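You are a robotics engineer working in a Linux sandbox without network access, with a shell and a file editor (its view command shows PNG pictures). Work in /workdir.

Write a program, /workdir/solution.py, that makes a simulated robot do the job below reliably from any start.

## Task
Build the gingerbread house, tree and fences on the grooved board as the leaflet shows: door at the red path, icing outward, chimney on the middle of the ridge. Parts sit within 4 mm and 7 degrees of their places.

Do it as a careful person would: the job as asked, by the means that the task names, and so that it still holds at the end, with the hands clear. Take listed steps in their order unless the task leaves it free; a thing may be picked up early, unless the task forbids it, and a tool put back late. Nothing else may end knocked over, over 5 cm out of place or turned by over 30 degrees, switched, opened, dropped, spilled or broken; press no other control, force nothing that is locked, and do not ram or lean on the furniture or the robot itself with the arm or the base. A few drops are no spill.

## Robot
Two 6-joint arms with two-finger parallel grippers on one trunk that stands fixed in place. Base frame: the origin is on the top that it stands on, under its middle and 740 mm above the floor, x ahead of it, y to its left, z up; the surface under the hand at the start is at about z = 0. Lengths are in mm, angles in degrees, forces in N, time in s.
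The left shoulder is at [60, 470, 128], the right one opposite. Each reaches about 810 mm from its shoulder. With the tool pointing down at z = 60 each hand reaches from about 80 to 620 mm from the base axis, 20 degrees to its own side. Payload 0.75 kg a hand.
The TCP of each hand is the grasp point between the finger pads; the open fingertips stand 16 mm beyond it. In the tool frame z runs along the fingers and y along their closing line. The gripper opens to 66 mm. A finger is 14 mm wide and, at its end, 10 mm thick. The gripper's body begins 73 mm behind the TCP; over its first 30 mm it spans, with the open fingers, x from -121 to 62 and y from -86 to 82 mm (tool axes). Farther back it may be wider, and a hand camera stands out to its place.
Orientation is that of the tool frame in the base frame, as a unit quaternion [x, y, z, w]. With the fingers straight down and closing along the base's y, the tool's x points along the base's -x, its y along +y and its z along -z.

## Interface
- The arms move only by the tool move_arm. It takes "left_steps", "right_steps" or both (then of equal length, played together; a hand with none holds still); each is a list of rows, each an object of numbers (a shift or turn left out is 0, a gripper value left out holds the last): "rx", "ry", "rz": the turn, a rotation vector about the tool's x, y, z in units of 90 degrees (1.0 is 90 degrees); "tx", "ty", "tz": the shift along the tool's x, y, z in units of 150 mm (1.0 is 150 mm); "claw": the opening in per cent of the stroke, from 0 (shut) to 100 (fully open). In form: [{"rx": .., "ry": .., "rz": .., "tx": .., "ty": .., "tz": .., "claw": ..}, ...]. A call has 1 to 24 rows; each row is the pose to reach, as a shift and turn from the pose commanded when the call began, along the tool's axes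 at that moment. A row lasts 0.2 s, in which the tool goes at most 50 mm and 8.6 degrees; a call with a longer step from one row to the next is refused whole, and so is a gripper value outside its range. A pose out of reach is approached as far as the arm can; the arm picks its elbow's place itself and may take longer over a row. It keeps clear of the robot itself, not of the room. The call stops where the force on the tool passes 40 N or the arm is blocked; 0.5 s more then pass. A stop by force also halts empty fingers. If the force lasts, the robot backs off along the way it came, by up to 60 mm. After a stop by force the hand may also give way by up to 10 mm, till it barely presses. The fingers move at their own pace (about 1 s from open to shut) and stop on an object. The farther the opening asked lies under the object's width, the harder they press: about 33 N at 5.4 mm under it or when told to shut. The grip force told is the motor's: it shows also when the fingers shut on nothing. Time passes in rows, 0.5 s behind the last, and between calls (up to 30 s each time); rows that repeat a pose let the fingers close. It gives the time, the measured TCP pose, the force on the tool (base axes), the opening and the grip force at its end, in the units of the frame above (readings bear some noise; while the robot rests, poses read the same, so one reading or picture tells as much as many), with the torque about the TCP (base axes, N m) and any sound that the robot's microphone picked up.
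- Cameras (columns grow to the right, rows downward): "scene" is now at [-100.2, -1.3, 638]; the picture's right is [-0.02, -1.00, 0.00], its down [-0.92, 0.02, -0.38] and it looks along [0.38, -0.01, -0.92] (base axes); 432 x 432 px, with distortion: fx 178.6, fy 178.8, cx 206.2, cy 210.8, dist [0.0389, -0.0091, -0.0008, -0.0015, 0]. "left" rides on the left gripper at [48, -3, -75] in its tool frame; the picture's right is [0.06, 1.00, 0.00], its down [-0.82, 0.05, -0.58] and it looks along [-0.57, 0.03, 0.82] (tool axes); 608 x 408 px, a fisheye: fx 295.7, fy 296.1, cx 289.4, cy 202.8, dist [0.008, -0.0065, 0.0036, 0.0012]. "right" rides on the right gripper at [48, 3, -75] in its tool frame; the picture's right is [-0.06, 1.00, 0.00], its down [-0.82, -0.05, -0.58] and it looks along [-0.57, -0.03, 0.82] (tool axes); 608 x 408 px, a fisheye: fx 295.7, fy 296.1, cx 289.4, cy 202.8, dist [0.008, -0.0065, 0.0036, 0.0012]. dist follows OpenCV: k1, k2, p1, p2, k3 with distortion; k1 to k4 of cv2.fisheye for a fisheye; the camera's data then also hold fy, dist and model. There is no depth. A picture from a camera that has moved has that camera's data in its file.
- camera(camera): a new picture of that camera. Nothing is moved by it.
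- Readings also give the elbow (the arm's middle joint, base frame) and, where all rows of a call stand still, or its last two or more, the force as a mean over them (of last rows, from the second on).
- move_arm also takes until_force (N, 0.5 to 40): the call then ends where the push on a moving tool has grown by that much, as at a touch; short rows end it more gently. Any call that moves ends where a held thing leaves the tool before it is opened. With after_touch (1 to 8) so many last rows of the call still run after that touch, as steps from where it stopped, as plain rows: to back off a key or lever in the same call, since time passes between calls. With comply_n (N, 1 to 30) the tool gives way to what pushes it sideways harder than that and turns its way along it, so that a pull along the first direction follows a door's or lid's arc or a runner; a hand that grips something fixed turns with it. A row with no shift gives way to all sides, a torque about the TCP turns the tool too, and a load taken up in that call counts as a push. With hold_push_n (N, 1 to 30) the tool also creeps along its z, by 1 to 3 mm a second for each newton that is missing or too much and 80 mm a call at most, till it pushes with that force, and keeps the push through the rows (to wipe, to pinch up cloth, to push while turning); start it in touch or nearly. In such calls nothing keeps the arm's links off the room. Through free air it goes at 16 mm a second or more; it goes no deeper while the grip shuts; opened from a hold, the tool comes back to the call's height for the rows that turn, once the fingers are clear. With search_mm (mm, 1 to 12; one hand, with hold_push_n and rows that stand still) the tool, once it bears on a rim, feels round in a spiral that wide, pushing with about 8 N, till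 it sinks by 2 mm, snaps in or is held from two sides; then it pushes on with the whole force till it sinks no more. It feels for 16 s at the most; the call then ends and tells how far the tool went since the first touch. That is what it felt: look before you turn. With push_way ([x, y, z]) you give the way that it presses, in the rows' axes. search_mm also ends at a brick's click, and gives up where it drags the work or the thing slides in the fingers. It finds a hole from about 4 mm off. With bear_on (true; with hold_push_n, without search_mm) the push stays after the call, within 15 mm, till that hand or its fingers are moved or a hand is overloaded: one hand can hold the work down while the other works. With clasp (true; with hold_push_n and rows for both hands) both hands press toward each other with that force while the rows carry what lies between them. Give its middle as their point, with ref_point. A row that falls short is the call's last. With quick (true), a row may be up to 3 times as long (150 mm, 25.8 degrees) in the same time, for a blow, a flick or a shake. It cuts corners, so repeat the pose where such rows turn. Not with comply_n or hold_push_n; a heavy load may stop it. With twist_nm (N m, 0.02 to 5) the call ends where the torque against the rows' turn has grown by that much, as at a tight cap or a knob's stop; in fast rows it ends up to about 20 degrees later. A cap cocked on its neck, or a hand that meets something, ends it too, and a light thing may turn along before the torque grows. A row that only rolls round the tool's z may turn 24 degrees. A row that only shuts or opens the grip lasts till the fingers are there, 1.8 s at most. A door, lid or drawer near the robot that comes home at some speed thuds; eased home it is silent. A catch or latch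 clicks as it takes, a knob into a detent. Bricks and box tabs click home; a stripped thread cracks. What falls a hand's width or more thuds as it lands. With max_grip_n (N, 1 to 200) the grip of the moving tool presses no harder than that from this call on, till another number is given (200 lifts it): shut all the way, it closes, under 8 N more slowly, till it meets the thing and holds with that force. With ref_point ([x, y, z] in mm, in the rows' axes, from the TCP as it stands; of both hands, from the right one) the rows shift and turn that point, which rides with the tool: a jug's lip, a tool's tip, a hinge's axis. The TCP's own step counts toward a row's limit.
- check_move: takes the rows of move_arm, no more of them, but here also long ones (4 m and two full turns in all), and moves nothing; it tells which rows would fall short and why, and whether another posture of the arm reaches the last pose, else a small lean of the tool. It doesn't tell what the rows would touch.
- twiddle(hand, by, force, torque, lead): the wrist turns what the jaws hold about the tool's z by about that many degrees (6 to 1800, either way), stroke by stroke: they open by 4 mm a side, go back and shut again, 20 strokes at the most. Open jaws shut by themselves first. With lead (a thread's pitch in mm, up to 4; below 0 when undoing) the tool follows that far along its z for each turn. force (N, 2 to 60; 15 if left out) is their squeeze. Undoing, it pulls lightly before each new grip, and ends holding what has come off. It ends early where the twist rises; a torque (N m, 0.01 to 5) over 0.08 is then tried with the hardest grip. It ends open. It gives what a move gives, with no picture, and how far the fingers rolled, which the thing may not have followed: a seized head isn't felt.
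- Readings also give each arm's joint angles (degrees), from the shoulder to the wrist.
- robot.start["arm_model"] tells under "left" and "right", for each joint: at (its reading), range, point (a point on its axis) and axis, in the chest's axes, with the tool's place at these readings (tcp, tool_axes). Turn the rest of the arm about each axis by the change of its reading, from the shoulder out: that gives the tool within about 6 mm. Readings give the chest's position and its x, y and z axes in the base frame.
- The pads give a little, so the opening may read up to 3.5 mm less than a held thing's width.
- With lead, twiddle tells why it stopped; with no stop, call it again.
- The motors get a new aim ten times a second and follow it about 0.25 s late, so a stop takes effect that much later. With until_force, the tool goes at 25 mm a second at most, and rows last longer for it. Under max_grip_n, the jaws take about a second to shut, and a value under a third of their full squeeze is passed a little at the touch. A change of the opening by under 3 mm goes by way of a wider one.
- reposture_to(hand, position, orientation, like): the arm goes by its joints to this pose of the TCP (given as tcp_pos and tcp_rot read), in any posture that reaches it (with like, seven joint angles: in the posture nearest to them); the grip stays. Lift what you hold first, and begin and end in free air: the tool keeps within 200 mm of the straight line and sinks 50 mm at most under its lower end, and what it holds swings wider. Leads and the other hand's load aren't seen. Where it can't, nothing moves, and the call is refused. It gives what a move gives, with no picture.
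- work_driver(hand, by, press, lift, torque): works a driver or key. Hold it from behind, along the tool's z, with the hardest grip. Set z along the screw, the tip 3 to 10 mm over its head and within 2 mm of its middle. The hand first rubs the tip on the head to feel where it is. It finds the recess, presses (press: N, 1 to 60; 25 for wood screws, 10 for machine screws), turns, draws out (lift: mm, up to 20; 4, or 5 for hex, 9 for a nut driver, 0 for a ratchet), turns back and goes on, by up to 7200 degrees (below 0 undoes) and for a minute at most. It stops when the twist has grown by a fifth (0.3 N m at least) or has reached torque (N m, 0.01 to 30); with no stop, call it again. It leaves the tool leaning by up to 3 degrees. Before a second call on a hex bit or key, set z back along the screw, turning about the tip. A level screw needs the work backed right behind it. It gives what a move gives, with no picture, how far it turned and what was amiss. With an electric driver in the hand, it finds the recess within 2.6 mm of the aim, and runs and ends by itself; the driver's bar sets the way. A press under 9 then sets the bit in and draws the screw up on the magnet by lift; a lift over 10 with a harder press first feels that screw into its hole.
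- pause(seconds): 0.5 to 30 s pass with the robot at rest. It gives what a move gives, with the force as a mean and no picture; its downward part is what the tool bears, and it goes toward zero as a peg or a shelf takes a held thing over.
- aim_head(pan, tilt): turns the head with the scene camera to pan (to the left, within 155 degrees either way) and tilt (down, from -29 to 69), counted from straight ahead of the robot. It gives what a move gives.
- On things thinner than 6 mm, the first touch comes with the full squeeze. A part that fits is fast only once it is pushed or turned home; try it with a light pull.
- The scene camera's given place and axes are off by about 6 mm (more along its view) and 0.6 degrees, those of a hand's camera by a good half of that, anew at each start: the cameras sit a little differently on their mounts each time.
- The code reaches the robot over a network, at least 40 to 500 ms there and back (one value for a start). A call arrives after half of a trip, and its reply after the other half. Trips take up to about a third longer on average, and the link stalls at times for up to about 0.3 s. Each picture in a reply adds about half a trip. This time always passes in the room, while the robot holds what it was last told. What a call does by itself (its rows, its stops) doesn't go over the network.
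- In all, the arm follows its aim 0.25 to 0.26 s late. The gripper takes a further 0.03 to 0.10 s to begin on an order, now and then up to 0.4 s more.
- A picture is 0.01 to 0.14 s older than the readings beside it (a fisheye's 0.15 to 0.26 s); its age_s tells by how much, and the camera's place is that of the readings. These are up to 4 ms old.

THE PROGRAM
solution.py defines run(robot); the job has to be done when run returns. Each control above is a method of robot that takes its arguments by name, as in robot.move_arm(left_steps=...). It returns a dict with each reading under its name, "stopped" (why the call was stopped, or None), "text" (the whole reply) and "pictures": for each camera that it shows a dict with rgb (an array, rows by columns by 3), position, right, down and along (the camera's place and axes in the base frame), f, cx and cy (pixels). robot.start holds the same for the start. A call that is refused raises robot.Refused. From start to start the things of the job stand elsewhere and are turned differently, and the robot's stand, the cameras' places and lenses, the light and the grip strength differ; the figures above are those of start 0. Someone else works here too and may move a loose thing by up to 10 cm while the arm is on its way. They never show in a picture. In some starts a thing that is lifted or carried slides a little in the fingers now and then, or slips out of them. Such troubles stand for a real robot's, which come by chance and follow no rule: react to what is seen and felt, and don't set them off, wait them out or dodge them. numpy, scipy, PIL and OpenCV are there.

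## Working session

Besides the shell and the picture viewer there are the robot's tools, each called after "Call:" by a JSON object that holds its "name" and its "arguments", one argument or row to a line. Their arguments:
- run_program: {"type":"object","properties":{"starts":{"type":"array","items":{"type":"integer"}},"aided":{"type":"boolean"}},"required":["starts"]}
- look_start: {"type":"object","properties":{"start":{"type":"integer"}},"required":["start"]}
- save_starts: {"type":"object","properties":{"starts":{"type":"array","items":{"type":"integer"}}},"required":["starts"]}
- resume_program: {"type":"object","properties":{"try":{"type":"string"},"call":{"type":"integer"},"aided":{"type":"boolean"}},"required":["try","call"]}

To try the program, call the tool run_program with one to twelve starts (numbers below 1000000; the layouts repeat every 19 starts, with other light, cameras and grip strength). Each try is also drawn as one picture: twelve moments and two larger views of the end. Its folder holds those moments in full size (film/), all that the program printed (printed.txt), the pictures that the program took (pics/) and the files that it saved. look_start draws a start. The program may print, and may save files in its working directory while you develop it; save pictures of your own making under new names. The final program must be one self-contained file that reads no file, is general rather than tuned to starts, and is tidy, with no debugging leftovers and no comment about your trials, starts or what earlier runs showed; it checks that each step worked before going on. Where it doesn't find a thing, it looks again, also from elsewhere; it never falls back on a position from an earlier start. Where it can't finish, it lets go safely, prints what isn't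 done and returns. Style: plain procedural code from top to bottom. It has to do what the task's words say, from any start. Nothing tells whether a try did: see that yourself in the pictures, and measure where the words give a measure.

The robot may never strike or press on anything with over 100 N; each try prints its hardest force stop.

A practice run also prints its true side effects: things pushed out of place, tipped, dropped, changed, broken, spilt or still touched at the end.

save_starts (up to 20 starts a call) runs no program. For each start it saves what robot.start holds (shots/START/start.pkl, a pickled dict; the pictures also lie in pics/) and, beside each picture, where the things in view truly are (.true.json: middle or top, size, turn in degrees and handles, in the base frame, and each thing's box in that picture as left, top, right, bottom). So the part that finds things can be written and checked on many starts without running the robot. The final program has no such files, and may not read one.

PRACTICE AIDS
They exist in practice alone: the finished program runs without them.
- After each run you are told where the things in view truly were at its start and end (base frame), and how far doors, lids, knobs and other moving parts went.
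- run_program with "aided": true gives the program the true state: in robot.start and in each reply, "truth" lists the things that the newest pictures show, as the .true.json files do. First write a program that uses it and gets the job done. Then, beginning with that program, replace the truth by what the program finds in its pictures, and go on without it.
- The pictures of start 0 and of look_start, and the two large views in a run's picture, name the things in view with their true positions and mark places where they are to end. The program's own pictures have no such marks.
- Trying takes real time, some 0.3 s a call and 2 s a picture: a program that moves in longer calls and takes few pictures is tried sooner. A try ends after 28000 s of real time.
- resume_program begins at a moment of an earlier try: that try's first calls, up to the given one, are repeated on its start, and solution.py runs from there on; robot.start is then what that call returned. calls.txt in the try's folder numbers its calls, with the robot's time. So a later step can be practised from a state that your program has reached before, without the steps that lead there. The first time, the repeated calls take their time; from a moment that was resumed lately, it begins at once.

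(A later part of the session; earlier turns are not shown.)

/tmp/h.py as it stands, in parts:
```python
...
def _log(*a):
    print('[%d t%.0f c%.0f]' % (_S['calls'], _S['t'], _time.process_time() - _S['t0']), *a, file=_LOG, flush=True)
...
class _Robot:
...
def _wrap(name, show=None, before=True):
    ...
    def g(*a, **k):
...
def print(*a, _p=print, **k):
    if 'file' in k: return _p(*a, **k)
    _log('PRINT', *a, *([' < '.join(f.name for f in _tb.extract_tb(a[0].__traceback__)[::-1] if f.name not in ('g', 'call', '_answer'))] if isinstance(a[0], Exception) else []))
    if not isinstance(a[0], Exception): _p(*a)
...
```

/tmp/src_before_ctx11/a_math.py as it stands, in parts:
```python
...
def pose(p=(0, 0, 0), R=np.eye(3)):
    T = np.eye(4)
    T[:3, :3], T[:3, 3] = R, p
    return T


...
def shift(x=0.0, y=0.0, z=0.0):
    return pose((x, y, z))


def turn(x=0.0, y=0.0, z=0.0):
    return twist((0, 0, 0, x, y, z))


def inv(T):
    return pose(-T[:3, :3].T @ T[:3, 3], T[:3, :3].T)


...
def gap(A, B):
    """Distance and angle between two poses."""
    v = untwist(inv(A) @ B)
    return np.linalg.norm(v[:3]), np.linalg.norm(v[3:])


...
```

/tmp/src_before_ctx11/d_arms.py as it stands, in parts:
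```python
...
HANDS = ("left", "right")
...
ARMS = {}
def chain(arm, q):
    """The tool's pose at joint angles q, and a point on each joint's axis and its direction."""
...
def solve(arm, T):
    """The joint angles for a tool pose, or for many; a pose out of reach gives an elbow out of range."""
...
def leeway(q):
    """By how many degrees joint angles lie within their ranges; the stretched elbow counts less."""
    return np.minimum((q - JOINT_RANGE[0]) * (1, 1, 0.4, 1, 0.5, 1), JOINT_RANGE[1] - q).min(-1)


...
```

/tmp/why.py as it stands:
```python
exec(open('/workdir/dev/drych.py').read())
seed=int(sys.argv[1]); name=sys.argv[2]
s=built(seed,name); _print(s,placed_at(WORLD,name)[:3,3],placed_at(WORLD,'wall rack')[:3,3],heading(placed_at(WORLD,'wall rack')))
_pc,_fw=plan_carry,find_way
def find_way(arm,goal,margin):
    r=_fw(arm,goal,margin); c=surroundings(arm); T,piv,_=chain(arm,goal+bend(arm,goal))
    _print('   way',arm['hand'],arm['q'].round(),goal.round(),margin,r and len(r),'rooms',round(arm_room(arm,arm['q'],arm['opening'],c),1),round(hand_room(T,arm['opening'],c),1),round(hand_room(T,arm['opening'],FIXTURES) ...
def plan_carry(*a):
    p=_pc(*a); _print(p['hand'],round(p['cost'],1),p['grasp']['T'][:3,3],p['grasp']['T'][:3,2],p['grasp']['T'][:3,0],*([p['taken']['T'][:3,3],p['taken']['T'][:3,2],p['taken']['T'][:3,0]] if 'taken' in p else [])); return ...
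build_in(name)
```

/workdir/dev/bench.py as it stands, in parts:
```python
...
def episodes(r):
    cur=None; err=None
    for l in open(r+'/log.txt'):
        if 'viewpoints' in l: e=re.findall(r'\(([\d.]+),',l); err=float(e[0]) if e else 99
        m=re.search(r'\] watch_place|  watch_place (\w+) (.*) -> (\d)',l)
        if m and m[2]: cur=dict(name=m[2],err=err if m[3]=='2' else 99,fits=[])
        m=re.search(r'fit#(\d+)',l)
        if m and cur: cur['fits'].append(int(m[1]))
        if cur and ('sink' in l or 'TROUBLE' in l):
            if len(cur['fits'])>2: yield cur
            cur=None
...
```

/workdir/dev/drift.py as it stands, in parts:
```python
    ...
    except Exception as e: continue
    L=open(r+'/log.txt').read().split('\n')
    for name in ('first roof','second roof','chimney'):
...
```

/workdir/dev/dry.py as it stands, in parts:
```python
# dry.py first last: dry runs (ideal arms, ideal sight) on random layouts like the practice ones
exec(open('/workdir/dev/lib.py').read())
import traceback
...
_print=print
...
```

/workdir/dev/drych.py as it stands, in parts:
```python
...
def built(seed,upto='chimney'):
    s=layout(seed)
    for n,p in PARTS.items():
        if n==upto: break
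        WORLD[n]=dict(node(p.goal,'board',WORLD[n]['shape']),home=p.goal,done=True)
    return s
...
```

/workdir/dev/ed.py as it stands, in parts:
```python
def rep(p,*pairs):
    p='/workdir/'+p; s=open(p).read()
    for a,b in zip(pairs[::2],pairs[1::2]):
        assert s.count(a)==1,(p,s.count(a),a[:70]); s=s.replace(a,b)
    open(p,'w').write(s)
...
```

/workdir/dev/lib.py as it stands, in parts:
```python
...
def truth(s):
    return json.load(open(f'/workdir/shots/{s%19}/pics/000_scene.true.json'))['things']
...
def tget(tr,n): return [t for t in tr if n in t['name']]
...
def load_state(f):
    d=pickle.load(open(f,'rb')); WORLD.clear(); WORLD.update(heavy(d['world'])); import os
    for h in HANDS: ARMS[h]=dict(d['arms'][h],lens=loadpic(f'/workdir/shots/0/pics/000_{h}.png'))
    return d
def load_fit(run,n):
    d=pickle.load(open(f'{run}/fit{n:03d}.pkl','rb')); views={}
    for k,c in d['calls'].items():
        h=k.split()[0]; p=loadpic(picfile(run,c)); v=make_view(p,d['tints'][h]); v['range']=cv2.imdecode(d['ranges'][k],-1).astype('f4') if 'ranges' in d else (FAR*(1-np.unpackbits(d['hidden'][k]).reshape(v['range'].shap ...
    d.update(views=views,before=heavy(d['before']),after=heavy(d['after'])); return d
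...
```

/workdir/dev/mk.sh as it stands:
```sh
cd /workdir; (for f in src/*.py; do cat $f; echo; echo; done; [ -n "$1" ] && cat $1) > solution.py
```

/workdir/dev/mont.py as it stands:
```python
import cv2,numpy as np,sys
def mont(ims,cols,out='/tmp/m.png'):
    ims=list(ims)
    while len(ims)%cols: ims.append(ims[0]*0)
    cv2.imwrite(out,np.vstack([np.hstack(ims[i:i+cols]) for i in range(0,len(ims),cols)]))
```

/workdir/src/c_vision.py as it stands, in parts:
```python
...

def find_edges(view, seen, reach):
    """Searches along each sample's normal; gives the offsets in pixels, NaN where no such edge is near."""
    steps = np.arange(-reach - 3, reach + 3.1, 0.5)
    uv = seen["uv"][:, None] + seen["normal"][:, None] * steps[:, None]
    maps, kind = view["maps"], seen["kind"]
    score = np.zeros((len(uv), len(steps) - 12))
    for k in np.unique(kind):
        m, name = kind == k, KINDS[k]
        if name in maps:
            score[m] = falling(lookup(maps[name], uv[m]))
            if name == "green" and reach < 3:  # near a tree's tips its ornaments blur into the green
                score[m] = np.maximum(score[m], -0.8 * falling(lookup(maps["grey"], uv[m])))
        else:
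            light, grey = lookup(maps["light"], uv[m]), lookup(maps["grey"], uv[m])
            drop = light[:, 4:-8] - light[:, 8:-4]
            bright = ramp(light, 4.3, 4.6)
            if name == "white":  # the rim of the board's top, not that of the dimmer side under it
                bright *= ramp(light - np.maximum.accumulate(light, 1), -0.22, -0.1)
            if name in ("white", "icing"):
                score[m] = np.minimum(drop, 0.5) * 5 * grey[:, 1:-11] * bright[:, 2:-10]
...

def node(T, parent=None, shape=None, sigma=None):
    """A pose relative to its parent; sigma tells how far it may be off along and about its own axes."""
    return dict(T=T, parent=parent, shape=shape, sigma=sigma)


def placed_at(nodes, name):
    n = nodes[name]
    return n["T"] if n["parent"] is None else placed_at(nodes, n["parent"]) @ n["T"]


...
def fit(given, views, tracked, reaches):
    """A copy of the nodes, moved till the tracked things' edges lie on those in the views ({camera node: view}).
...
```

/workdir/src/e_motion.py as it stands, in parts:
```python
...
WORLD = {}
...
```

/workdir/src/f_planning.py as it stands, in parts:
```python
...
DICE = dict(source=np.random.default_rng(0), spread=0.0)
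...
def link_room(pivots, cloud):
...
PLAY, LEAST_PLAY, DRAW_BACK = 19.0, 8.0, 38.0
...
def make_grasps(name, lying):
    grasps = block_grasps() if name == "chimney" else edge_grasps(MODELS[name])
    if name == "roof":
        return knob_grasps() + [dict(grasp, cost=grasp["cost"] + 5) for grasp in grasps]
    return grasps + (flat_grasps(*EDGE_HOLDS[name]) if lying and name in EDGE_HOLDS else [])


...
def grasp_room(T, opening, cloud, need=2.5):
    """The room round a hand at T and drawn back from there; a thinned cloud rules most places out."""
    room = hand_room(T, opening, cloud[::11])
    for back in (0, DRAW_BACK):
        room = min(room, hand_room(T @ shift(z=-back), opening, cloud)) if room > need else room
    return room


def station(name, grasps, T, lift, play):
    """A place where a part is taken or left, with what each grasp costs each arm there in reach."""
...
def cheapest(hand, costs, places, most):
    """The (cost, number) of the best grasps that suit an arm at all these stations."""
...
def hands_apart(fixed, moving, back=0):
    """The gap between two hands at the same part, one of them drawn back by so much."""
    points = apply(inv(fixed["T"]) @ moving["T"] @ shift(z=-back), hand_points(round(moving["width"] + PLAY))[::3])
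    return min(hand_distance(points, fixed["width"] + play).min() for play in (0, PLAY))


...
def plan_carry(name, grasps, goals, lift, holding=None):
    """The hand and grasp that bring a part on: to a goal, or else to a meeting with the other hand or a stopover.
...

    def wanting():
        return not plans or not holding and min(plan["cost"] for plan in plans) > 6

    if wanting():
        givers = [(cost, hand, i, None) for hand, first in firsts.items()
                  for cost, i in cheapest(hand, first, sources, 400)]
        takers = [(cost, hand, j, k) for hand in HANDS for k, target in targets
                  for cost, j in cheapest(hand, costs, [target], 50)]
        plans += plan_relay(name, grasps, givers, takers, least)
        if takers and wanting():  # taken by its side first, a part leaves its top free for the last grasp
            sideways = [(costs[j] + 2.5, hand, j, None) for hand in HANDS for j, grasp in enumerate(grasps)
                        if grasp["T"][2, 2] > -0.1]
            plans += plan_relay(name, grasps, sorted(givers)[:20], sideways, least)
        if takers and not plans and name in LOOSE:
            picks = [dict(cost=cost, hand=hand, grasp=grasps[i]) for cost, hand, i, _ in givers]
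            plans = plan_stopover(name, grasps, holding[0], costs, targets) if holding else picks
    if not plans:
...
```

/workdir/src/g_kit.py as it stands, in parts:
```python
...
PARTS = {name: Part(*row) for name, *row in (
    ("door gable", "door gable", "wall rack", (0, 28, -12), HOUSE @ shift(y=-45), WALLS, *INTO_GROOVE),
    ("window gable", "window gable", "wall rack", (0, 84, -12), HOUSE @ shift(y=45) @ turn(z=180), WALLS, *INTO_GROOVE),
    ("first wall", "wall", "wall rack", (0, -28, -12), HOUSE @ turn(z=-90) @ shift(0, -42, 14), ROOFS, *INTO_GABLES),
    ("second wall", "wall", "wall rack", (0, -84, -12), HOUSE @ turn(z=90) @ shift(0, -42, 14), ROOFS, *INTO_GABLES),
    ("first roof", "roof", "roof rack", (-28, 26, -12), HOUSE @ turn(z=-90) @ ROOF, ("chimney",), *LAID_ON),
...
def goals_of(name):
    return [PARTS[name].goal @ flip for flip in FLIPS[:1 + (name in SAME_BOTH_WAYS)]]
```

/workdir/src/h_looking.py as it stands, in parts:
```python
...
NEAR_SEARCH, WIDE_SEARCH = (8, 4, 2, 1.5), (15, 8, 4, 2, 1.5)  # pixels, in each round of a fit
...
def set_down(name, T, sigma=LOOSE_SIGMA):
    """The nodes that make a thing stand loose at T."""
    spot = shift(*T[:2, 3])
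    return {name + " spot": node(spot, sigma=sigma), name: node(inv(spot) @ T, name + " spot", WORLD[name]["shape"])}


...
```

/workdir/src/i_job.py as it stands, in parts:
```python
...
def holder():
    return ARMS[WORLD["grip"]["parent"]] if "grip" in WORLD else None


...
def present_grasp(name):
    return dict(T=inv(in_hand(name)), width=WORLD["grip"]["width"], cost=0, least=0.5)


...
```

View /tmp/m.png

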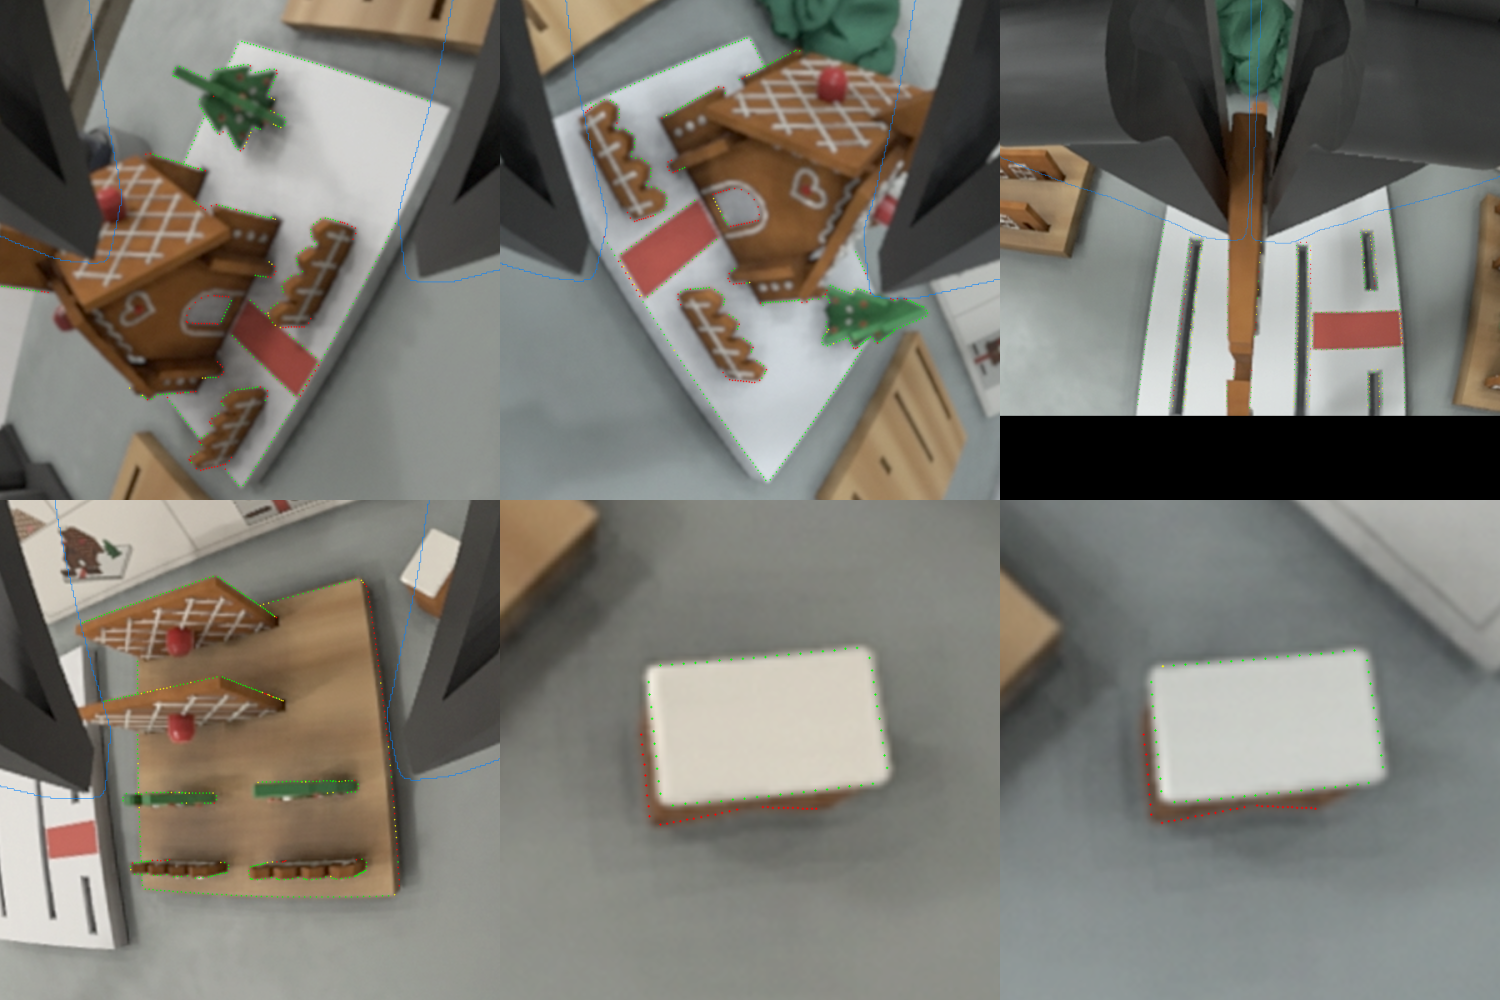

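```bash
cd /workdir; cat > /tmp/a.py <<'EOF'
exec(open('/workdir/dev/lib.py').read())
import re,inspect as _i
src=open('/workdir/src/c_vision.py').read(); i=src.index('def find_edges'); j=src.index('def node(')
_fe0=find_edges; exec(src[i:j].replace('name == "green" and','name in ("green","ginger") and')); _fe1=find_edges
R=[]
extra={'030_start201':[105,89],'028_start138':[102],'028_start162':[20],'030_start204':[14,17],'028_start154':[17]}
for r in sorted(glob.glob('runs/030*'))+['runs/028_start138','runs/028_start162','runs/028_start154']:
    ns=[int(re.search(r'fit#(\d+)',l).group(1)) for l in open(r+'/log.txt') if re.search(r'fit#\d+ ',l)]
    for n in (ns[14::7] if '030' in r else [])+extra.get(r[5:],[]):
        d=load_fit(r,n); name=d['tracked'][0]; row=[]; T0=None
        for find_edges in (_fe0,_fe1):
            N=fit(d['before'],d['views'],d['tracked'],NEAR_SEARCH)
            T=inv(placed_at(N,(d['tracked']+['left'])[1]))@placed_at(N,name)@shift(z=35); T0=T if T0 is None else T0
            m,s=np.sum([(N[k]['matched'],N[k]['shown']) for k in d['tracked'] if k in PARTS],0)
            row+=[(m+8)/s,m,gap(T0,T)[0]]
        R.append(row)
        if row[0]<0.75 or row[5]>0.3: print(r[-3:],n,name,np.array(row))
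R=np.array(R); print(len(R)); print(np.percentile(R,[2,10,50,90],axis=0))
EOF
python3 /tmp/a.py
```

```text
193 99 first fence [  0.74 103.     0.     0.81 120.     0.18]
196 113 first fence [  0.88 232.     0.     0.97 287.     0.38]
198 85 upper tree [  0.96 292.     0.     0.96 294.     0.36]
204 17 chimney [ 0.72 56.    0.    1.04 77.    0.42]
138 102 board [  0.74 231.     0.     0.89 282.     0.  ]
162 20 door gable [  0.71 118.     0.     0.88 147.     0.06]
154 17 chimney [ 0.7  56.    0.    1.   74.    0.17]
116
[[  0.72  39.5    0.     0.83  39.5    0.  ]
 [  0.81  83.5    0.     0.89  83.5    0.  ]
 [  0.93 224.     0.     0.96 239.5    0.04]
 [  1.02 356.5    0.     1.02 370.     0.17]]
```

```bash
cd /workdir; cat > /tmp/e.py <<'EOF'
exec(open('dev/ed.py').read())
rep('src/c_vision.py',
"""            if name == "green" and reach < 3:  # near a tree's tips its ornaments blur into the green
""",
"""            if name in ("ginger", "green") and reach < 3:  # ornaments and icing near an edge blur into its colour
""")
EOF
python3 /tmp/e.py
cat > /tmp/a.py <<'EOF'
exec(open('/workdir/dev/lib.py').read())
name='chimney'
_m,_cp=meeting,can_pass
def meeting(name,giver,given,taker,taken):
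    r=_m(name,giver,given,taker,taken); print('   meeting',giver['hand'],given['T'][:3,3],given['T'][:3,2],given['T'][:3,0],'|',taken['T'][:3,3],taken['T'][:3,2],taken['T'][:3,0],r is not None); return r
_pr=plan_relay
def plan_relay(name,grasps,givers,takers,least):
    print(' relay',len(givers),collections.Counter(t[1] for t in takers)); return _pr(name,grasps,givers,takers,least)
for c in (302,314,335):
    load_state(f'runs/030_start198/state{c:04d}.pkl'); arm=holder(); t=time.time(); DICE['spread']=0
    try:
        p=plan_carry(name,make_grasps('chimney',True),[placed_at(WORLD,'board')@g for g in goals_of(name)],36,arm and (arm['hand'],present_grasp(name))); print(c,p.keys(),p['cost'])
    except Trouble as e: print(c,e)
    print(time.time()-t)
EOF
python3 /tmp/a.py
```

```text
 relay 56 Counter({'left': 100, 'right': 100})
 relay 20 Counter({'left': 192, 'right': 192})
302 dict_keys(['cost', 'hand', 'grasp']) 1.6423122179730836
10.270401000976562
 relay 1 Counter({'left': 100, 'right': 100})
 relay 1 Counter({'left': 193, 'right': 193})
314 no grasp brings the chimney to its place
47.111451864242554
 relay 1 Counter({'left': 100, 'right': 100})
 relay 1 Counter({'left': 193, 'right': 193})
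335 no grasp brings the chimney to its place
58.02891397476196
```

```bash
cd /workdir; cat > /tmp/a.py <<'EOF'
exec(open('/workdir/dev/lib.py').read())
name='chimney'
for c in (302,314):
    load_state(f'runs/030_start198/state{c:04d}.pkl'); arm=holder(); t=time.time(); DICE['spread']=0
    grasps=make_grasps('chimney',True)+([present_grasp(name)] if arm else []); costs=np.array([g['cost'] for g in grasps])
    goals=[placed_at(WORLD,'board')@g for g in goals_of(name)]
    targets=list(enumerate(station(name,grasps,g,36,LEAST_PLAY) for g in goals))
    takers=[(cost,hand,j,k) for hand in HANDS for k,target in targets for cost,j in cheapest(hand,costs,[target],400)]
    print(len(grasps),len(takers),time.time()-t)
    givers=[(0,arm['hand'],len(grasps)-1,None)] if arm else [(cost,hand,i,None) for hand in HANDS for cost,i in cheapest(hand,costs,[station(name,grasps,placed_at(WORLD,name),30,PLAY)],400)]
    print(len(givers),time.time()-t,placed_at(WORLD,name).round(1))
    for least in (11,8,6):
        p=plan_relay(name,grasps,givers,takers,least); print(least,[(q['cost'],q['grasp']['T'][:3,2:].T,q['taken']['T'][:3,2:].T,hands_apart(q['grasp'],q['taken'])) for q in p],time.time()-t)
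    if not arm:
        print(collections.Counter((g[1],grasps[g[2]]['width'],tuple(grasps[g[2]]['T'][:3,2].round(1))) for g in givers))
        print(collections.Counter((g[1],grasps[g[2]]['width'],tuple(grasps[g[2]]['T'][:3,2].round(1))) for g in takers if g[3]==0))
EOF
python3 /tmp/a.py | sed -e 's/np.float64//g' | cut -c1-900
```

```text
1008 1180 15.289733171463013
56 15.963213443756104 [[   0.9   -0.     0.4  302.1]
 [   0.4    0.    -0.9 -399.1]
 [   0.     1.     0.    10.8]
 [   0.     0.     0.     1. ]]
11 [((6.419760271801666), array([[-0.  , -0.98,  0.17],
       [ 0.  , 11.82, 21.92]]), array([[ 0.,  0., -1.],
       [-0.,  0., 50.]]), (12.500000000000007))] 17.30487561225891
8 [((6.330641967191516), array([[-0.  , -0.98,  0.17],
       [ 0.  , 11.82, 21.92]]), array([[ 0.,  0., -1.],
       [-0.,  0., 40.]]), (9.584703232868273))] 18.658886909484863
6 [((6.330641967191516), array([[-0.  , -0.98,  0.17],
       [ 0.  , 11.82, 21.92]]), array([[ 0.,  0., -1.],
       [-0.,  0., 40.]]), (9.584703232868273))] 20.257075309753418
Counter({('right', 38.0, ((-0.0), (-1.0), (-0.0))): 14, ('right', 38.0, ((-0.0), (-1.0), (-0.2))): 12, ('right', 38.0, ((-0.0), (-1.0), (0.2))): 12, ('right', 38.0, ((-0.0), (-0.9), (-0.3))): 12, ('right', 38.0, ((-0.0), (-0.9), (-0.5))): 6})
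Counter({('left', 38.0, ((0.0), (0.0), (-1.0))): 24, ('left', 38.0, ((-0.0), (-0.2), (-1.0))): 24, ('left', 38.0, ((0.0), (0.2), (-1.0))): 24, ('left', 38.0, ((-0.0), (-0.3), (-0.9))): 24, ('left', 23.6, ((0.0), (0.0), (-1.0))): 22, ('left', 23.6, ((0.2), (0.0), (-1.0))): 22, ('left', 23.6, ((-0.2), (0.0), (-1.0))): 22, ('left', 23.6, ((0.3), (0.0), (-0.9))): 22, ('left', 23.6, ((-0.3), (0.0), (-0.9))): 22, ('left', 23.6, ((0.5), (0.0), (-0.9))): 22, ('left', 23.6, ((0.6), (0.0), (-0.8))): 22, ('right', 23.6, ((-0.8), (0.0), (-0.6))): 22, ('right', 23.6, ((-0.9), (0.0), (-0.5))): 22, ('right', 23.6, ((-0.9), (0.0), (-0.3))): 22, ('right', 23.6, ((-1.0), (0.0), (-0.2))): 22, ('left', 38.0, ((-0.0), (-0.5), (-0.9))): 20, ('left', 23.6, ((-0.5), (0.0), (-0.9))): 20, ('left', 23.6, ((0.8), (0.0), (-0.6))): 18, ('left', 38.0, ((-0.0), (-0.6), (-0.8))): 18, ('right', 23.6, ((-1.0), (0.0), (-0.
1009 1158 15.09554409980774
1 15.095575332641602 [[   0.9   -0.     0.4  298.4]
 [   0.4    0.    -0.9 -399.8]
 [  -0.     1.     0.    42.2]
 [   0.     0.     0.     1. ]]
11 [] 15.59900426864624
8 [] 16.02081322669983
6 [] 16.58678936958313
```

```bash
cd /workdir; cat > /tmp/e.py <<'EOF'
exec(open('dev/ed.py').read())
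rep('src/f_planning.py',
"""                  for cost, j in cheapest(hand, costs, [target], 50)]
""",
"""                  for cost, j in cheapest(hand, costs, [target], 400 if name == "chimney" else 50)]
""")
EOF
python3 /tmp/e.py; cat dev/drych.py; (timeout 500 python3 /tmp/why.py 34 "second fence" 2>&1 | tail -12 | cut -c1-250)
```

```text
__name__='x'
exec(open('/workdir/dev/dry.py').read())
def built(seed,upto='chimney'):
    s=layout(seed)
    for n,p in PARTS.items():
        if n==upto: break
        WORLD[n]=dict(node(p.goal,'board',WORLD[n]['shape']),home=p.goal,done=True)
    return s
def near(a,b): return box_distance(WORLD[a]['shape']['box'],apply(inv(placed_at(WORLD,a))@placed_at(WORLD,b),WORLD[b]['shape']['points'])).min()
if sys.argv[0].endswith('drych.py'):
  for seed in range(int(sys.argv[1]),int(sys.argv[2])):
    s=built(seed); t=time.time()
    try:
        p=plan_carry('chimney',make_grasps('chimney',True),[placed_at(WORLD,'board')@g for g in goals_of('chimney')],36); r='%.1f%s'%(p['cost'],'' if 'goal' in p else 'H')
    except Trouble as e: r='NONE'
    if r=='NONE' or p['cost']>7: _print(seed,s,r,'rack %.0f leaflet %.0f'%(near('roof rack','chimney'),near('leaflet','chimney')),'%.0fs'%(time.time()-t),flush=True)
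  File "/workdir/src/i_job.py", line 393, in build_in
    carry_on(name)
    ~~~~~~~~^^^^^^
  File "/workdir/src/i_job.py", line 376, in carry_on
    plan = plan_carry(name, make_grasps(PARTS[name].model, name in loose_things()),
                      [placed_at(WORLD, "board") @ goal for goal in goals], PARTS[name].clear,
                      arm and (arm["hand"], present_grasp(name)))
  File "/tmp/why.py", line 9, in plan_carry
    p=_pc(*a); _print(p['hand'],round(p['cost'],1),p['grasp']['T'][:3,3],p['grasp']['T'][:3,2],p['grasp']['T'][:3,0],*([p['taken']['T'][:3,3],p['taken']['T'][:3,2],p['taken']['T'][:3,0]] if 'taken' in p else [])); return p
  File "/workdir/src/f_planning.py", line 419, in plan_carry
    raise Trouble(f"no grasp brings the {name} to its place")
x.Trouble: no grasp brings the second fence to its place
```

```bash
cd /workdir; cat > /tmp/a.py <<'EOF'
exec(open('/workdir/dev/drych.py').read())
name='second fence'; s=built(34,name); _print(s)
grasps=make_grasps('fence',False); goal=placed_at(WORLD,'board')@PARTS[name].goal
st=station(name,grasps,goal,PARTS[name].clear,LEAST_PLAY)
rooms=np.array([grasp_room(T,o,st['near'],-9) for T,o in zip(st['tools'],st['openings'])])
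_print('room ok',(rooms>2.4).sum(), 'room>1',(rooms>1).sum())
for h,arm in ARMS.items():
    _print(h,arm['errors'][:6])
    R=[]
    for i in np.flatnonzero(rooms>1):
        T=st['tools'][i]; qs=[solve(arm,U)-arm['errors'][:6] for U in (T,T@shift(z=-38),shift(z=34)@T)]
        R.append((min(leeway(q) for q in qs),rooms[i],min(link_room(chain(arm,q)[1],st['cloud'][::3]) for q in qs[:2]),*qs[int(np.argmin([leeway(q) for q in qs]))],*grasps[i]['T'][:3,3],*grasps[i]['T'][:3,2]))
    R=np.array(sorted(R)[::-1]); _print(R[:40:4].round(1))
EOF
python3 /tmp/a.py
```

```text
S[457  93] bo[222 -54  20]158 ch[ 288 -493    0]-1
room ok 114 room>1 134
left [-2.75  2.09  1.4   2.47 -0.53 -3.15]
[[  26.2    4.    82.5   73.4   22.7   82.4   -2.5   71.9   51.8   20.     0.    35.6    0.     0.    -1. ]
 [  25.3    4.    82.3   72.5   23.9   80.2   -2.5   73.    50.9   10.     0.    37.6    0.     0.    -1. ]
 [  24.6    1.    78.7   71.6   25.4   78.4   -2.5   73.2 -130.    -0.     0.    33.6    0.     0.    -1. ]
 [  24.     4.    82.8   74.2   24.    86.8  -11.3   60.    56.6   -6.7    0.    45.1   -0.2    0.    -1. ]
 [  23.6    4.    82.7   74.1   24.6   87.   -11.3   59.1   56.6   -7.8    0.    39.2   -0.2    0.    -1. ]
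 [  23.3    4.    83.2   76.2   21.9   90.6  -11.7   58.6   58.9   13.3    0.    43.6   -0.2    0.    -1. ]
 [  23.1    4.    79.3   70.5   27.    74.7    4.7   82.4   47.3   27.5    0.    42.7    0.2    0.    -1. ]
 [  22.9    4.    83.    76.    22.6   90.8  -11.7   57.7   59.    12.3    0.    37.7   -0.2    0.    -1. ]
 [  22.1    1.4   75.3   69.6   28.4   72.3    4.6   83.5 -133.4   17.3    0.    42.9    0.2    0.    -1. ]
 [  20.9    4.    42.6   92.    23.1  112.5  -87.3   53.8  134.4    7.1    0.    41.3   -0.9    0.    -0.5]]
right [ 0.15 -1.69 -1.4  -1.72 -1.89  1.44]
[[ 19.2   4.   21.7  69.3  38.7  65.   11.9  81.2  88.2  28.5   0.   36.8   0.2   0.   -1. ]
 [ 18.9   1.1  21.7  68.   38.4  64.4  11.9  82.4  87.1  17.3   0.   42.9   0.2   0.   -1. ]
 [ 18.8   4.   31.3  71.8  38.7  64.    1.7  82.2  92.5  10.    0.   37.6   0.    0.   -1. ]
 [ 18.8   2.6  41.4  76.4  40.6  63.9 -18.2  84.2 -79.4 -28.2   0.   35.9  -0.3   0.   -0.9]
 [ 18.5   3.1  36.4  73.3  38.9  63.3  -8.3  83.8 -84.4 -17.3   0.   42.9  -0.2   0.   -1. ]
 [ 18.5   4.   38.7  72.9  38.8  63.2   1.7  83.   93.6  20.    0.   41.6   0.    0.   -1. ]
 [ 18.4   4.   48.6  77.6  40.9  63.1 -18.1  84.9 101.5 -17.4   0.   36.2  -0.3   0.   -0.9]
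 [ 18.2   4.   58.2  80.4  43.   62.6 -27.6  87.3 105.7 -28.    0.   37.2  -0.5   0.   -0.9]
 [ 18.2   1.4  61.4  81.2  43.8  62.5 -27.5  87.1 106.7 -20.3   0.   30.4  -0.5   0.   -0.9]
 [ 18.1   1.4  58.9  79.6  42.1  62.3 -18.   85.2 103.5   1.4   0.   29.4  -0.3   0.   -0.9]]
```

```bash
cd /workdir; cat > /tmp/a.py <<'EOF'
exec(open('/workdir/dev/drych.py').read())
_print([(s,*np.round(tget(truth(s),'shirt')[0]['centre'][:2]).astype(int).tolist()) for s in range(19) if tget(truth(s),'shirt')])
name='second fence'; s=built(34,name); _print(s,placed_at(WORLD,name)[:3,3])
grasps=make_grasps('fence',False)
st=station(name,grasps,placed_at(WORLD,name),30,PLAY)
rooms=np.array([grasp_room(T,o,st['near'],-9) for T,o in zip(st['tools'],st['openings'])])
_print('room ok',(rooms>2.4).sum(), 'room>1',(rooms>1).sum())
for h,arm in ARMS.items():
    R=[]
    for i in np.flatnonzero(rooms>0):
        T=st['tools'][i]; qs=[solve(arm,U)-arm['errors'][:6] for U in (T,T@shift(z=-38),shift(z=30)@T)]
        R.append((min(leeway(q) for q in qs),rooms[i],min(link_room(chain(arm,q)[1],st['cloud'][::3]) for q in qs[:2]),*qs[int(np.argmin([leeway(q) for q in qs]))],*grasps[i]['T'][:3,3],*grasps[i]['T'][:3,2]))
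    R=np.array(sorted(R)[::-1]); _print(h); _print(R[:18:3].round(1))
EOF
python3 /tmp/a.py
```

```text
[(0, 507, 143), (1, 557, 93), (2, 607, 143), (3, 557, 93), (4, 507, 143), (5, 557, 93), (6, 557, 93), (7, 557, 93), (8, 507, 143), (9, 507, 143), (10, 507, 143), (11, 507, 143), (12, 557, 93), (13, 557, 143), (14, 607, 143), (15, 507, 143), (16, 557, 93), (17, 457, 143), (18, 507, 93)]
S[457  93] bo[222 -54  20]158 ch[ 288 -493    0]-1 [ 141.3  -394.66    6.  ]
room ok 0 room>1 0
left
[]
right
[]
```

```bash
cd /workdir; cat > dev/x_move.py <<'EOF'
# dev only: makes the program believe things stand elsewhere, as if they had been moved
_MOVE={'window gable':('wall rack',(50,-40,12)),'second wall':('board',(-40,45,15)),'first roof':('roof rack',(30,60,-10)),'chimney':('chimney',(60,50,40)),'lower tree':('board',(12,-15,4)),'second fence':('roof rack',(20,15,5))}
_b0=build_in
def build_in(name):
    if name in _MOVE:
        thing,(x,y,a)=_MOVE.pop(name); T=placed_at(WORLD,thing); _log('PRINT MOVE',thing,x,y,a)
        WORLD.update(set_down(thing,shift(x,y)@shift(*T[:3,3])@turn(z=a)@pose(R=T[:3,:3])))
    return _b0(name)
for _n in ('seek','set_aside'): _wrap(_n)
EOF
cat dev/hooks.py dev/x_move.py > /tmp/h.py; sh dev/mk.sh /tmp/h.py
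```

```text
(no output)
```

Call:
{"name": "run_program", "arguments": {
  "starts": [205,207,208,217],
  "aided": true
}}

```text
start 205: the program ran to its end; ended at 1716 s after 599 calls; force stops 0; side effects: none; picture: runs/031_start205/film.png
truly, at the start (base frame, mm): grooved white board middle [271.0, -13.0, 10.0], turned -84.0 degrees; gingerbread gable with the door middle [290.0, 269.0, 76.0], turned -86.0 degrees; gingerbread gable with the window middle [345.0, 273.0, 76.0], turned -86.0 degrees; gingerbread side wall middle [178.0, 261.0, 34.0], turned -86.0 degrees; gingerbread roof panel middle [289.0, -270.0, 53.0], turned -91.0 degrees; gingerbread fence middle [188.0, -247.0, 31.0], turned -91.0 degrees; gingerbread side wall middle [234.0, 265.0, 34.0], turned -86.0 degrees; gingerbread roof panel middle [351.0, -271.0, 53.0], turned -91.0 degrees; gingerbread fence middle [187.0, -347.0, 31.0], turned -91.0 degrees; lower half of the tree middle [238.0, -248.0, 41.0], turned -91.0 degrees; upper half of the tree middle [237.0, -348.0, 53.0], turned -91.0 degrees; gingerbread chimney middle [418.0, -375.0, 27.0], turned -85.0 degrees; wall rack middle [262.0, 267.0, 9.0], turned -86.0 degrees; green staff t-shirt middle [507.0, 143.0, 44.0]; roof rack middle [271.0, -298.0, 9.0], turned -91.0 degrees; gingerbread house leaflet middle [549.0, -293.0, 133.0], turned -91.0 degrees
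truly, at the end (base frame, mm): grooved white board middle [271.0, -13.0, 10.0], turned -84.0 degrees; gingerbread gable with the door middle [247.0, 24.0, 76.0], turned -84.0 degrees; gingerbread gable with the window middle [337.0, 33.0, 76.0], turned 96.0 degrees; gingerbread side wall middle [297.0, -14.0, 48.0], turned 6.0 degrees; gingerbread roof panel middle [289.0, 69.0, 114.0], turned -174.0 degrees; gingerbread fence middle [185.0, 78.0, 31.0], turned -84.0 degrees; gingerbread side wall middle [288.0, 70.0, 48.0], turned -174.0 degrees; gingerbread roof panel middle [296.0, -12.0, 114.0], turned 6.0 degrees; gingerbread fence middle [198.0, -41.0, 31.0], turned -84.0 degrees; lower half of the tree middle [316.0, -101.0, 41.0], turned -84.0 degrees; upper half of the tree middle [317.0, -101.0, 63.0], turned -174.0 degrees; gingerbread chimney middle [292.0, 29.0, 162.0], turned -84.0 degrees; roof rack middle [271.0, -298.0, 9.0], turned -90.0 degrees; wall rack middle [262.0, 267.0, 9.0], turned -86.0 degrees; gingerbread house leaflet middle [549.0, -293.0, 133.0], turned -91.0 degrees; green staff t-shirt middle [507.0, 143.0, 44.0]
All parts are in their places.

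start 207: the program ran to its end; ended at 1581 s after 623 calls; force stops 0; side effects: none; picture: runs/031_start207/film.png
truly, at the start (base frame, mm): grooved white board middle [207.0, -13.0, 10.0], turned -79.0 degrees; gingerbread gable with the door middle [240.0, 263.0, 76.0], turned -98.0 degrees; gingerbread gable with the window middle [295.0, 256.0, 76.0], turned -98.0 degrees; gingerbread side wall middle [129.0, 279.0, 34.0], turned -98.0 degrees; gingerbread roof panel middle [237.0, -262.0, 53.0], turned -90.0 degrees; gingerbread fence middle [136.0, -240.0, 31.0], turned -90.0 degrees; gingerbread side wall middle [184.0, 271.0, 34.0], turned -98.0 degrees; gingerbread roof panel middle [299.0, -262.0, 53.0], turned -90.0 degrees; gingerbread fence middle [136.0, -340.0, 31.0], turned -90.0 degrees; lower half of the tree middle [186.0, -240.0, 41.0], turned -90.0 degrees; upper half of the tree middle [186.0, -340.0, 53.0], turned -90.0 degrees; gingerbread chimney middle [363.0, -395.0, 27.0], turned -168.0 degrees; green staff t-shirt middle [457.0, 143.0, 44.0]; wall rack middle [212.0, 267.0, 9.0], turned -98.0 degrees; roof rack middle [220.0, -290.0, 9.0], turned -90.0 degrees; gingerbread house leaflet middle [505.0, -275.0, 133.0], turned -90.0 degrees
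truly, at the end (base frame, mm): grooved white board middle [207.0, -13.0, 10.0], turned -79.0 degrees; gingerbread gable with the door middle [180.0, 22.0, 76.0], turned -79.0 degrees; gingerbread gable with the window middle [268.0, 40.0, 76.0], turned 101.0 degrees; gingerbread side wall middle [232.0, -10.0, 48.0], turned 11.0 degrees; gingerbread roof panel middle [215.0, 71.0, 114.0], turned -169.0 degrees; gingerbread fence middle [113.0, 70.0, 31.0], turned -78.0 degrees; gingerbread side wall middle [216.0, 72.0, 48.0], turned -168.0 degrees; gingerbread roof panel middle [232.0, -9.0, 114.0], turned 11.0 degrees; gingerbread fence middle [137.0, -47.0, 31.0], turned -79.0 degrees; lower half of the tree middle [260.0, -97.0, 41.0], turned -78.0 degrees; upper half of the tree middle [260.0, -96.0, 63.0], turned -168.0 degrees; gingerbread chimney middle [225.0, 31.0, 162.0], turned -79.0 degrees; roof rack middle [217.0, -291.0, 9.0], turned -90.0 degrees; wall rack middle [214.0, 267.0, 9.0], turned -98.0 degrees; gingerbread house leaflet middle [505.0, -275.0, 133.0], turned -90.0 degrees; green staff t-shirt middle [457.0, 143.0, 44.0]
All parts are in their places.

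start 208: the program ran to its end; ended at 1881 s after 691 calls; force stops 0; side effects: none; picture: runs/031_start208/film.png
truly, at the start (base frame, mm): grooved white board middle [248.0, -14.0, 10.0], turned -172.0 degrees; gingerbread gable with the door middle [291.0, 211.0, 76.0], turned -94.0 degrees; gingerbread gable with the window middle [347.0, 207.0, 76.0], turned -94.0 degrees; gingerbread side wall middle [179.0, 219.0, 34.0], turned -94.0 degrees; gingerbread roof panel middle [291.0, -285.0, 53.0], turned -92.0 degrees; gingerbread fence middle [191.0, -258.0, 31.0], turned -92.0 degrees; gingerbread side wall middle [235.0, 215.0, 34.0], turned -94.0 degrees; gingerbread roof panel middle [353.0, -287.0, 53.0], turned -92.0 degrees; gingerbread fence middle [187.0, -358.0, 31.0], turned -92.0 degrees; lower half of the tree middle [241.0, -261.0, 41.0], turned -92.0 degrees; upper half of the tree middle [237.0, -360.0, 53.0], turned -92.0 degrees; gingerbread chimney middle [288.0, -472.0, 27.0], turned 39.0 degrees; wall rack middle [263.0, 213.0, 9.0], turned -94.0 degrees; green staff t-shirt middle [507.0, 93.0, 44.0]; roof rack middle [273.0, -312.0, 9.0], turned -92.0 degrees; gingerbread house leaflet middle [524.0, -297.0, 133.0], turned -89.0 degrees
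truly, at the end (base frame, mm): grooved white board middle [249.0, -14.0, 10.0], turned -172.0 degrees; gingerbread gable with the door middle [286.0, 11.0, 76.0], turned -172.0 degrees; gingerbread gable with the window middle [298.0, -79.0, 76.0], turned 8.0 degrees; gingerbread side wall middle [250.0, -40.0, 48.0], turned -82.0 degrees; gingerbread roof panel middle [332.0, -27.0, 114.0], turned 98.0 degrees; gingerbread fence middle [338.0, 74.0, 31.0], turned -172.0 degrees; gingerbread side wall middle [333.0, -28.0, 48.0], turned 98.0 degrees; gingerbread roof panel middle [251.0, -37.0, 114.0], turned -82.0 degrees; gingerbread fence middle [219.0, 59.0, 31.0], turned -172.0 degrees; lower half of the tree middle [162.0, -61.0, 41.0], turned -172.0 degrees; upper half of the tree middle [162.0, -61.0, 63.0], turned -82.0 degrees; gingerbread chimney middle [292.0, -33.0, 162.0], turned -172.0 degrees; roof rack middle [272.0, -312.0, 9.0], turned -93.0 degrees; gingerbread house leaflet middle [524.0, -297.0, 133.0], turned -89.0 degrees; wall rack middle [263.0, 213.0, 9.0], turned -94.0 degrees
All parts are in their places.

start 217: the program ran to its end; ended at 1681 s after 611 calls; force stops 0; side effects: none; picture: runs/031_start217/film.png
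truly, at the start (base frame, mm): grooved white board middle [224.0, 16.0, 10.0], turned -14.0 degrees; gingerbread gable with the door middle [294.0, 256.0, 76.0], turned -86.0 degrees; gingerbread gable with the window middle [350.0, 260.0, 76.0], turned -86.0 degrees; gingerbread side wall middle [182.0, 249.0, 34.0], turned -86.0 degrees; gingerbread roof panel middle [288.0, -247.0, 53.0], turned -88.0 degrees; gingerbread fence middle [186.0, -228.0, 31.0], turned -88.0 degrees; gingerbread side wall middle [238.0, 253.0, 34.0], turned -86.0 degrees; gingerbread roof panel middle [350.0, -246.0, 53.0], turned -88.0 degrees; gingerbread fence middle [189.0, -328.0, 31.0], turned -88.0 degrees; lower half of the tree middle [236.0, -227.0, 41.0], turned -88.0 degrees; upper half of the tree middle [239.0, -327.0, 53.0], turned -88.0 degrees; gingerbread chimney middle [316.0, -425.0, 12.0], turned 25.0 degrees; green staff t-shirt middle [507.0, 143.0, 44.0]; wall rack middle [266.0, 255.0, 9.0], turned -86.0 degrees; roof rack middle [271.0, -276.0, 9.0], turned -88.0 degrees; gingerbread house leaflet middle [522.0, -272.0, 133.0], turned -83.0 degrees
truly, at the end (base frame, mm): grooved white board middle [224.0, 16.0, 10.0], turned -14.0 degrees; gingerbread gable with the door middle [181.0, 6.0, 76.0], turned -14.0 degrees; gingerbread gable with the window middle [203.0, 93.0, 76.0], turned 166.0 degrees; gingerbread side wall middle [232.0, 39.0, 48.0], turned 76.0 degrees; gingerbread roof panel middle [152.0, 60.0, 114.0], turned -104.0 degrees; gingerbread fence middle [108.0, -32.0, 31.0], turned -14.0 degrees; gingerbread side wall middle [151.0, 60.0, 48.0], turned -104.0 degrees; gingerbread roof panel middle [231.0, 40.0, 114.0], turned 76.0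 degrees; gingerbread fence middle [225.0, -62.0, 31.0], turned -14.0 degrees; lower half of the tree middle [323.0, 27.0, 41.0], turned -14.0 degrees; upper half of the tree middle [323.0, 27.0, 63.0], turned 76.0 degrees; gingerbread chimney middle [192.0, 50.0, 162.0], turned -14.0 degrees; roof rack middle [273.0, -275.0, 9.0], turned -88.0 degrees; wall rack middle [266.0, 255.0, 9.0], turned -86.0 degrees; gingerbread house leaflet middle [522.0, -272.0, 133.0], turned -83.0 degrees; green staff t-shirt middle [507.0, 143.0, 44.0]
All parts are in their places.
```

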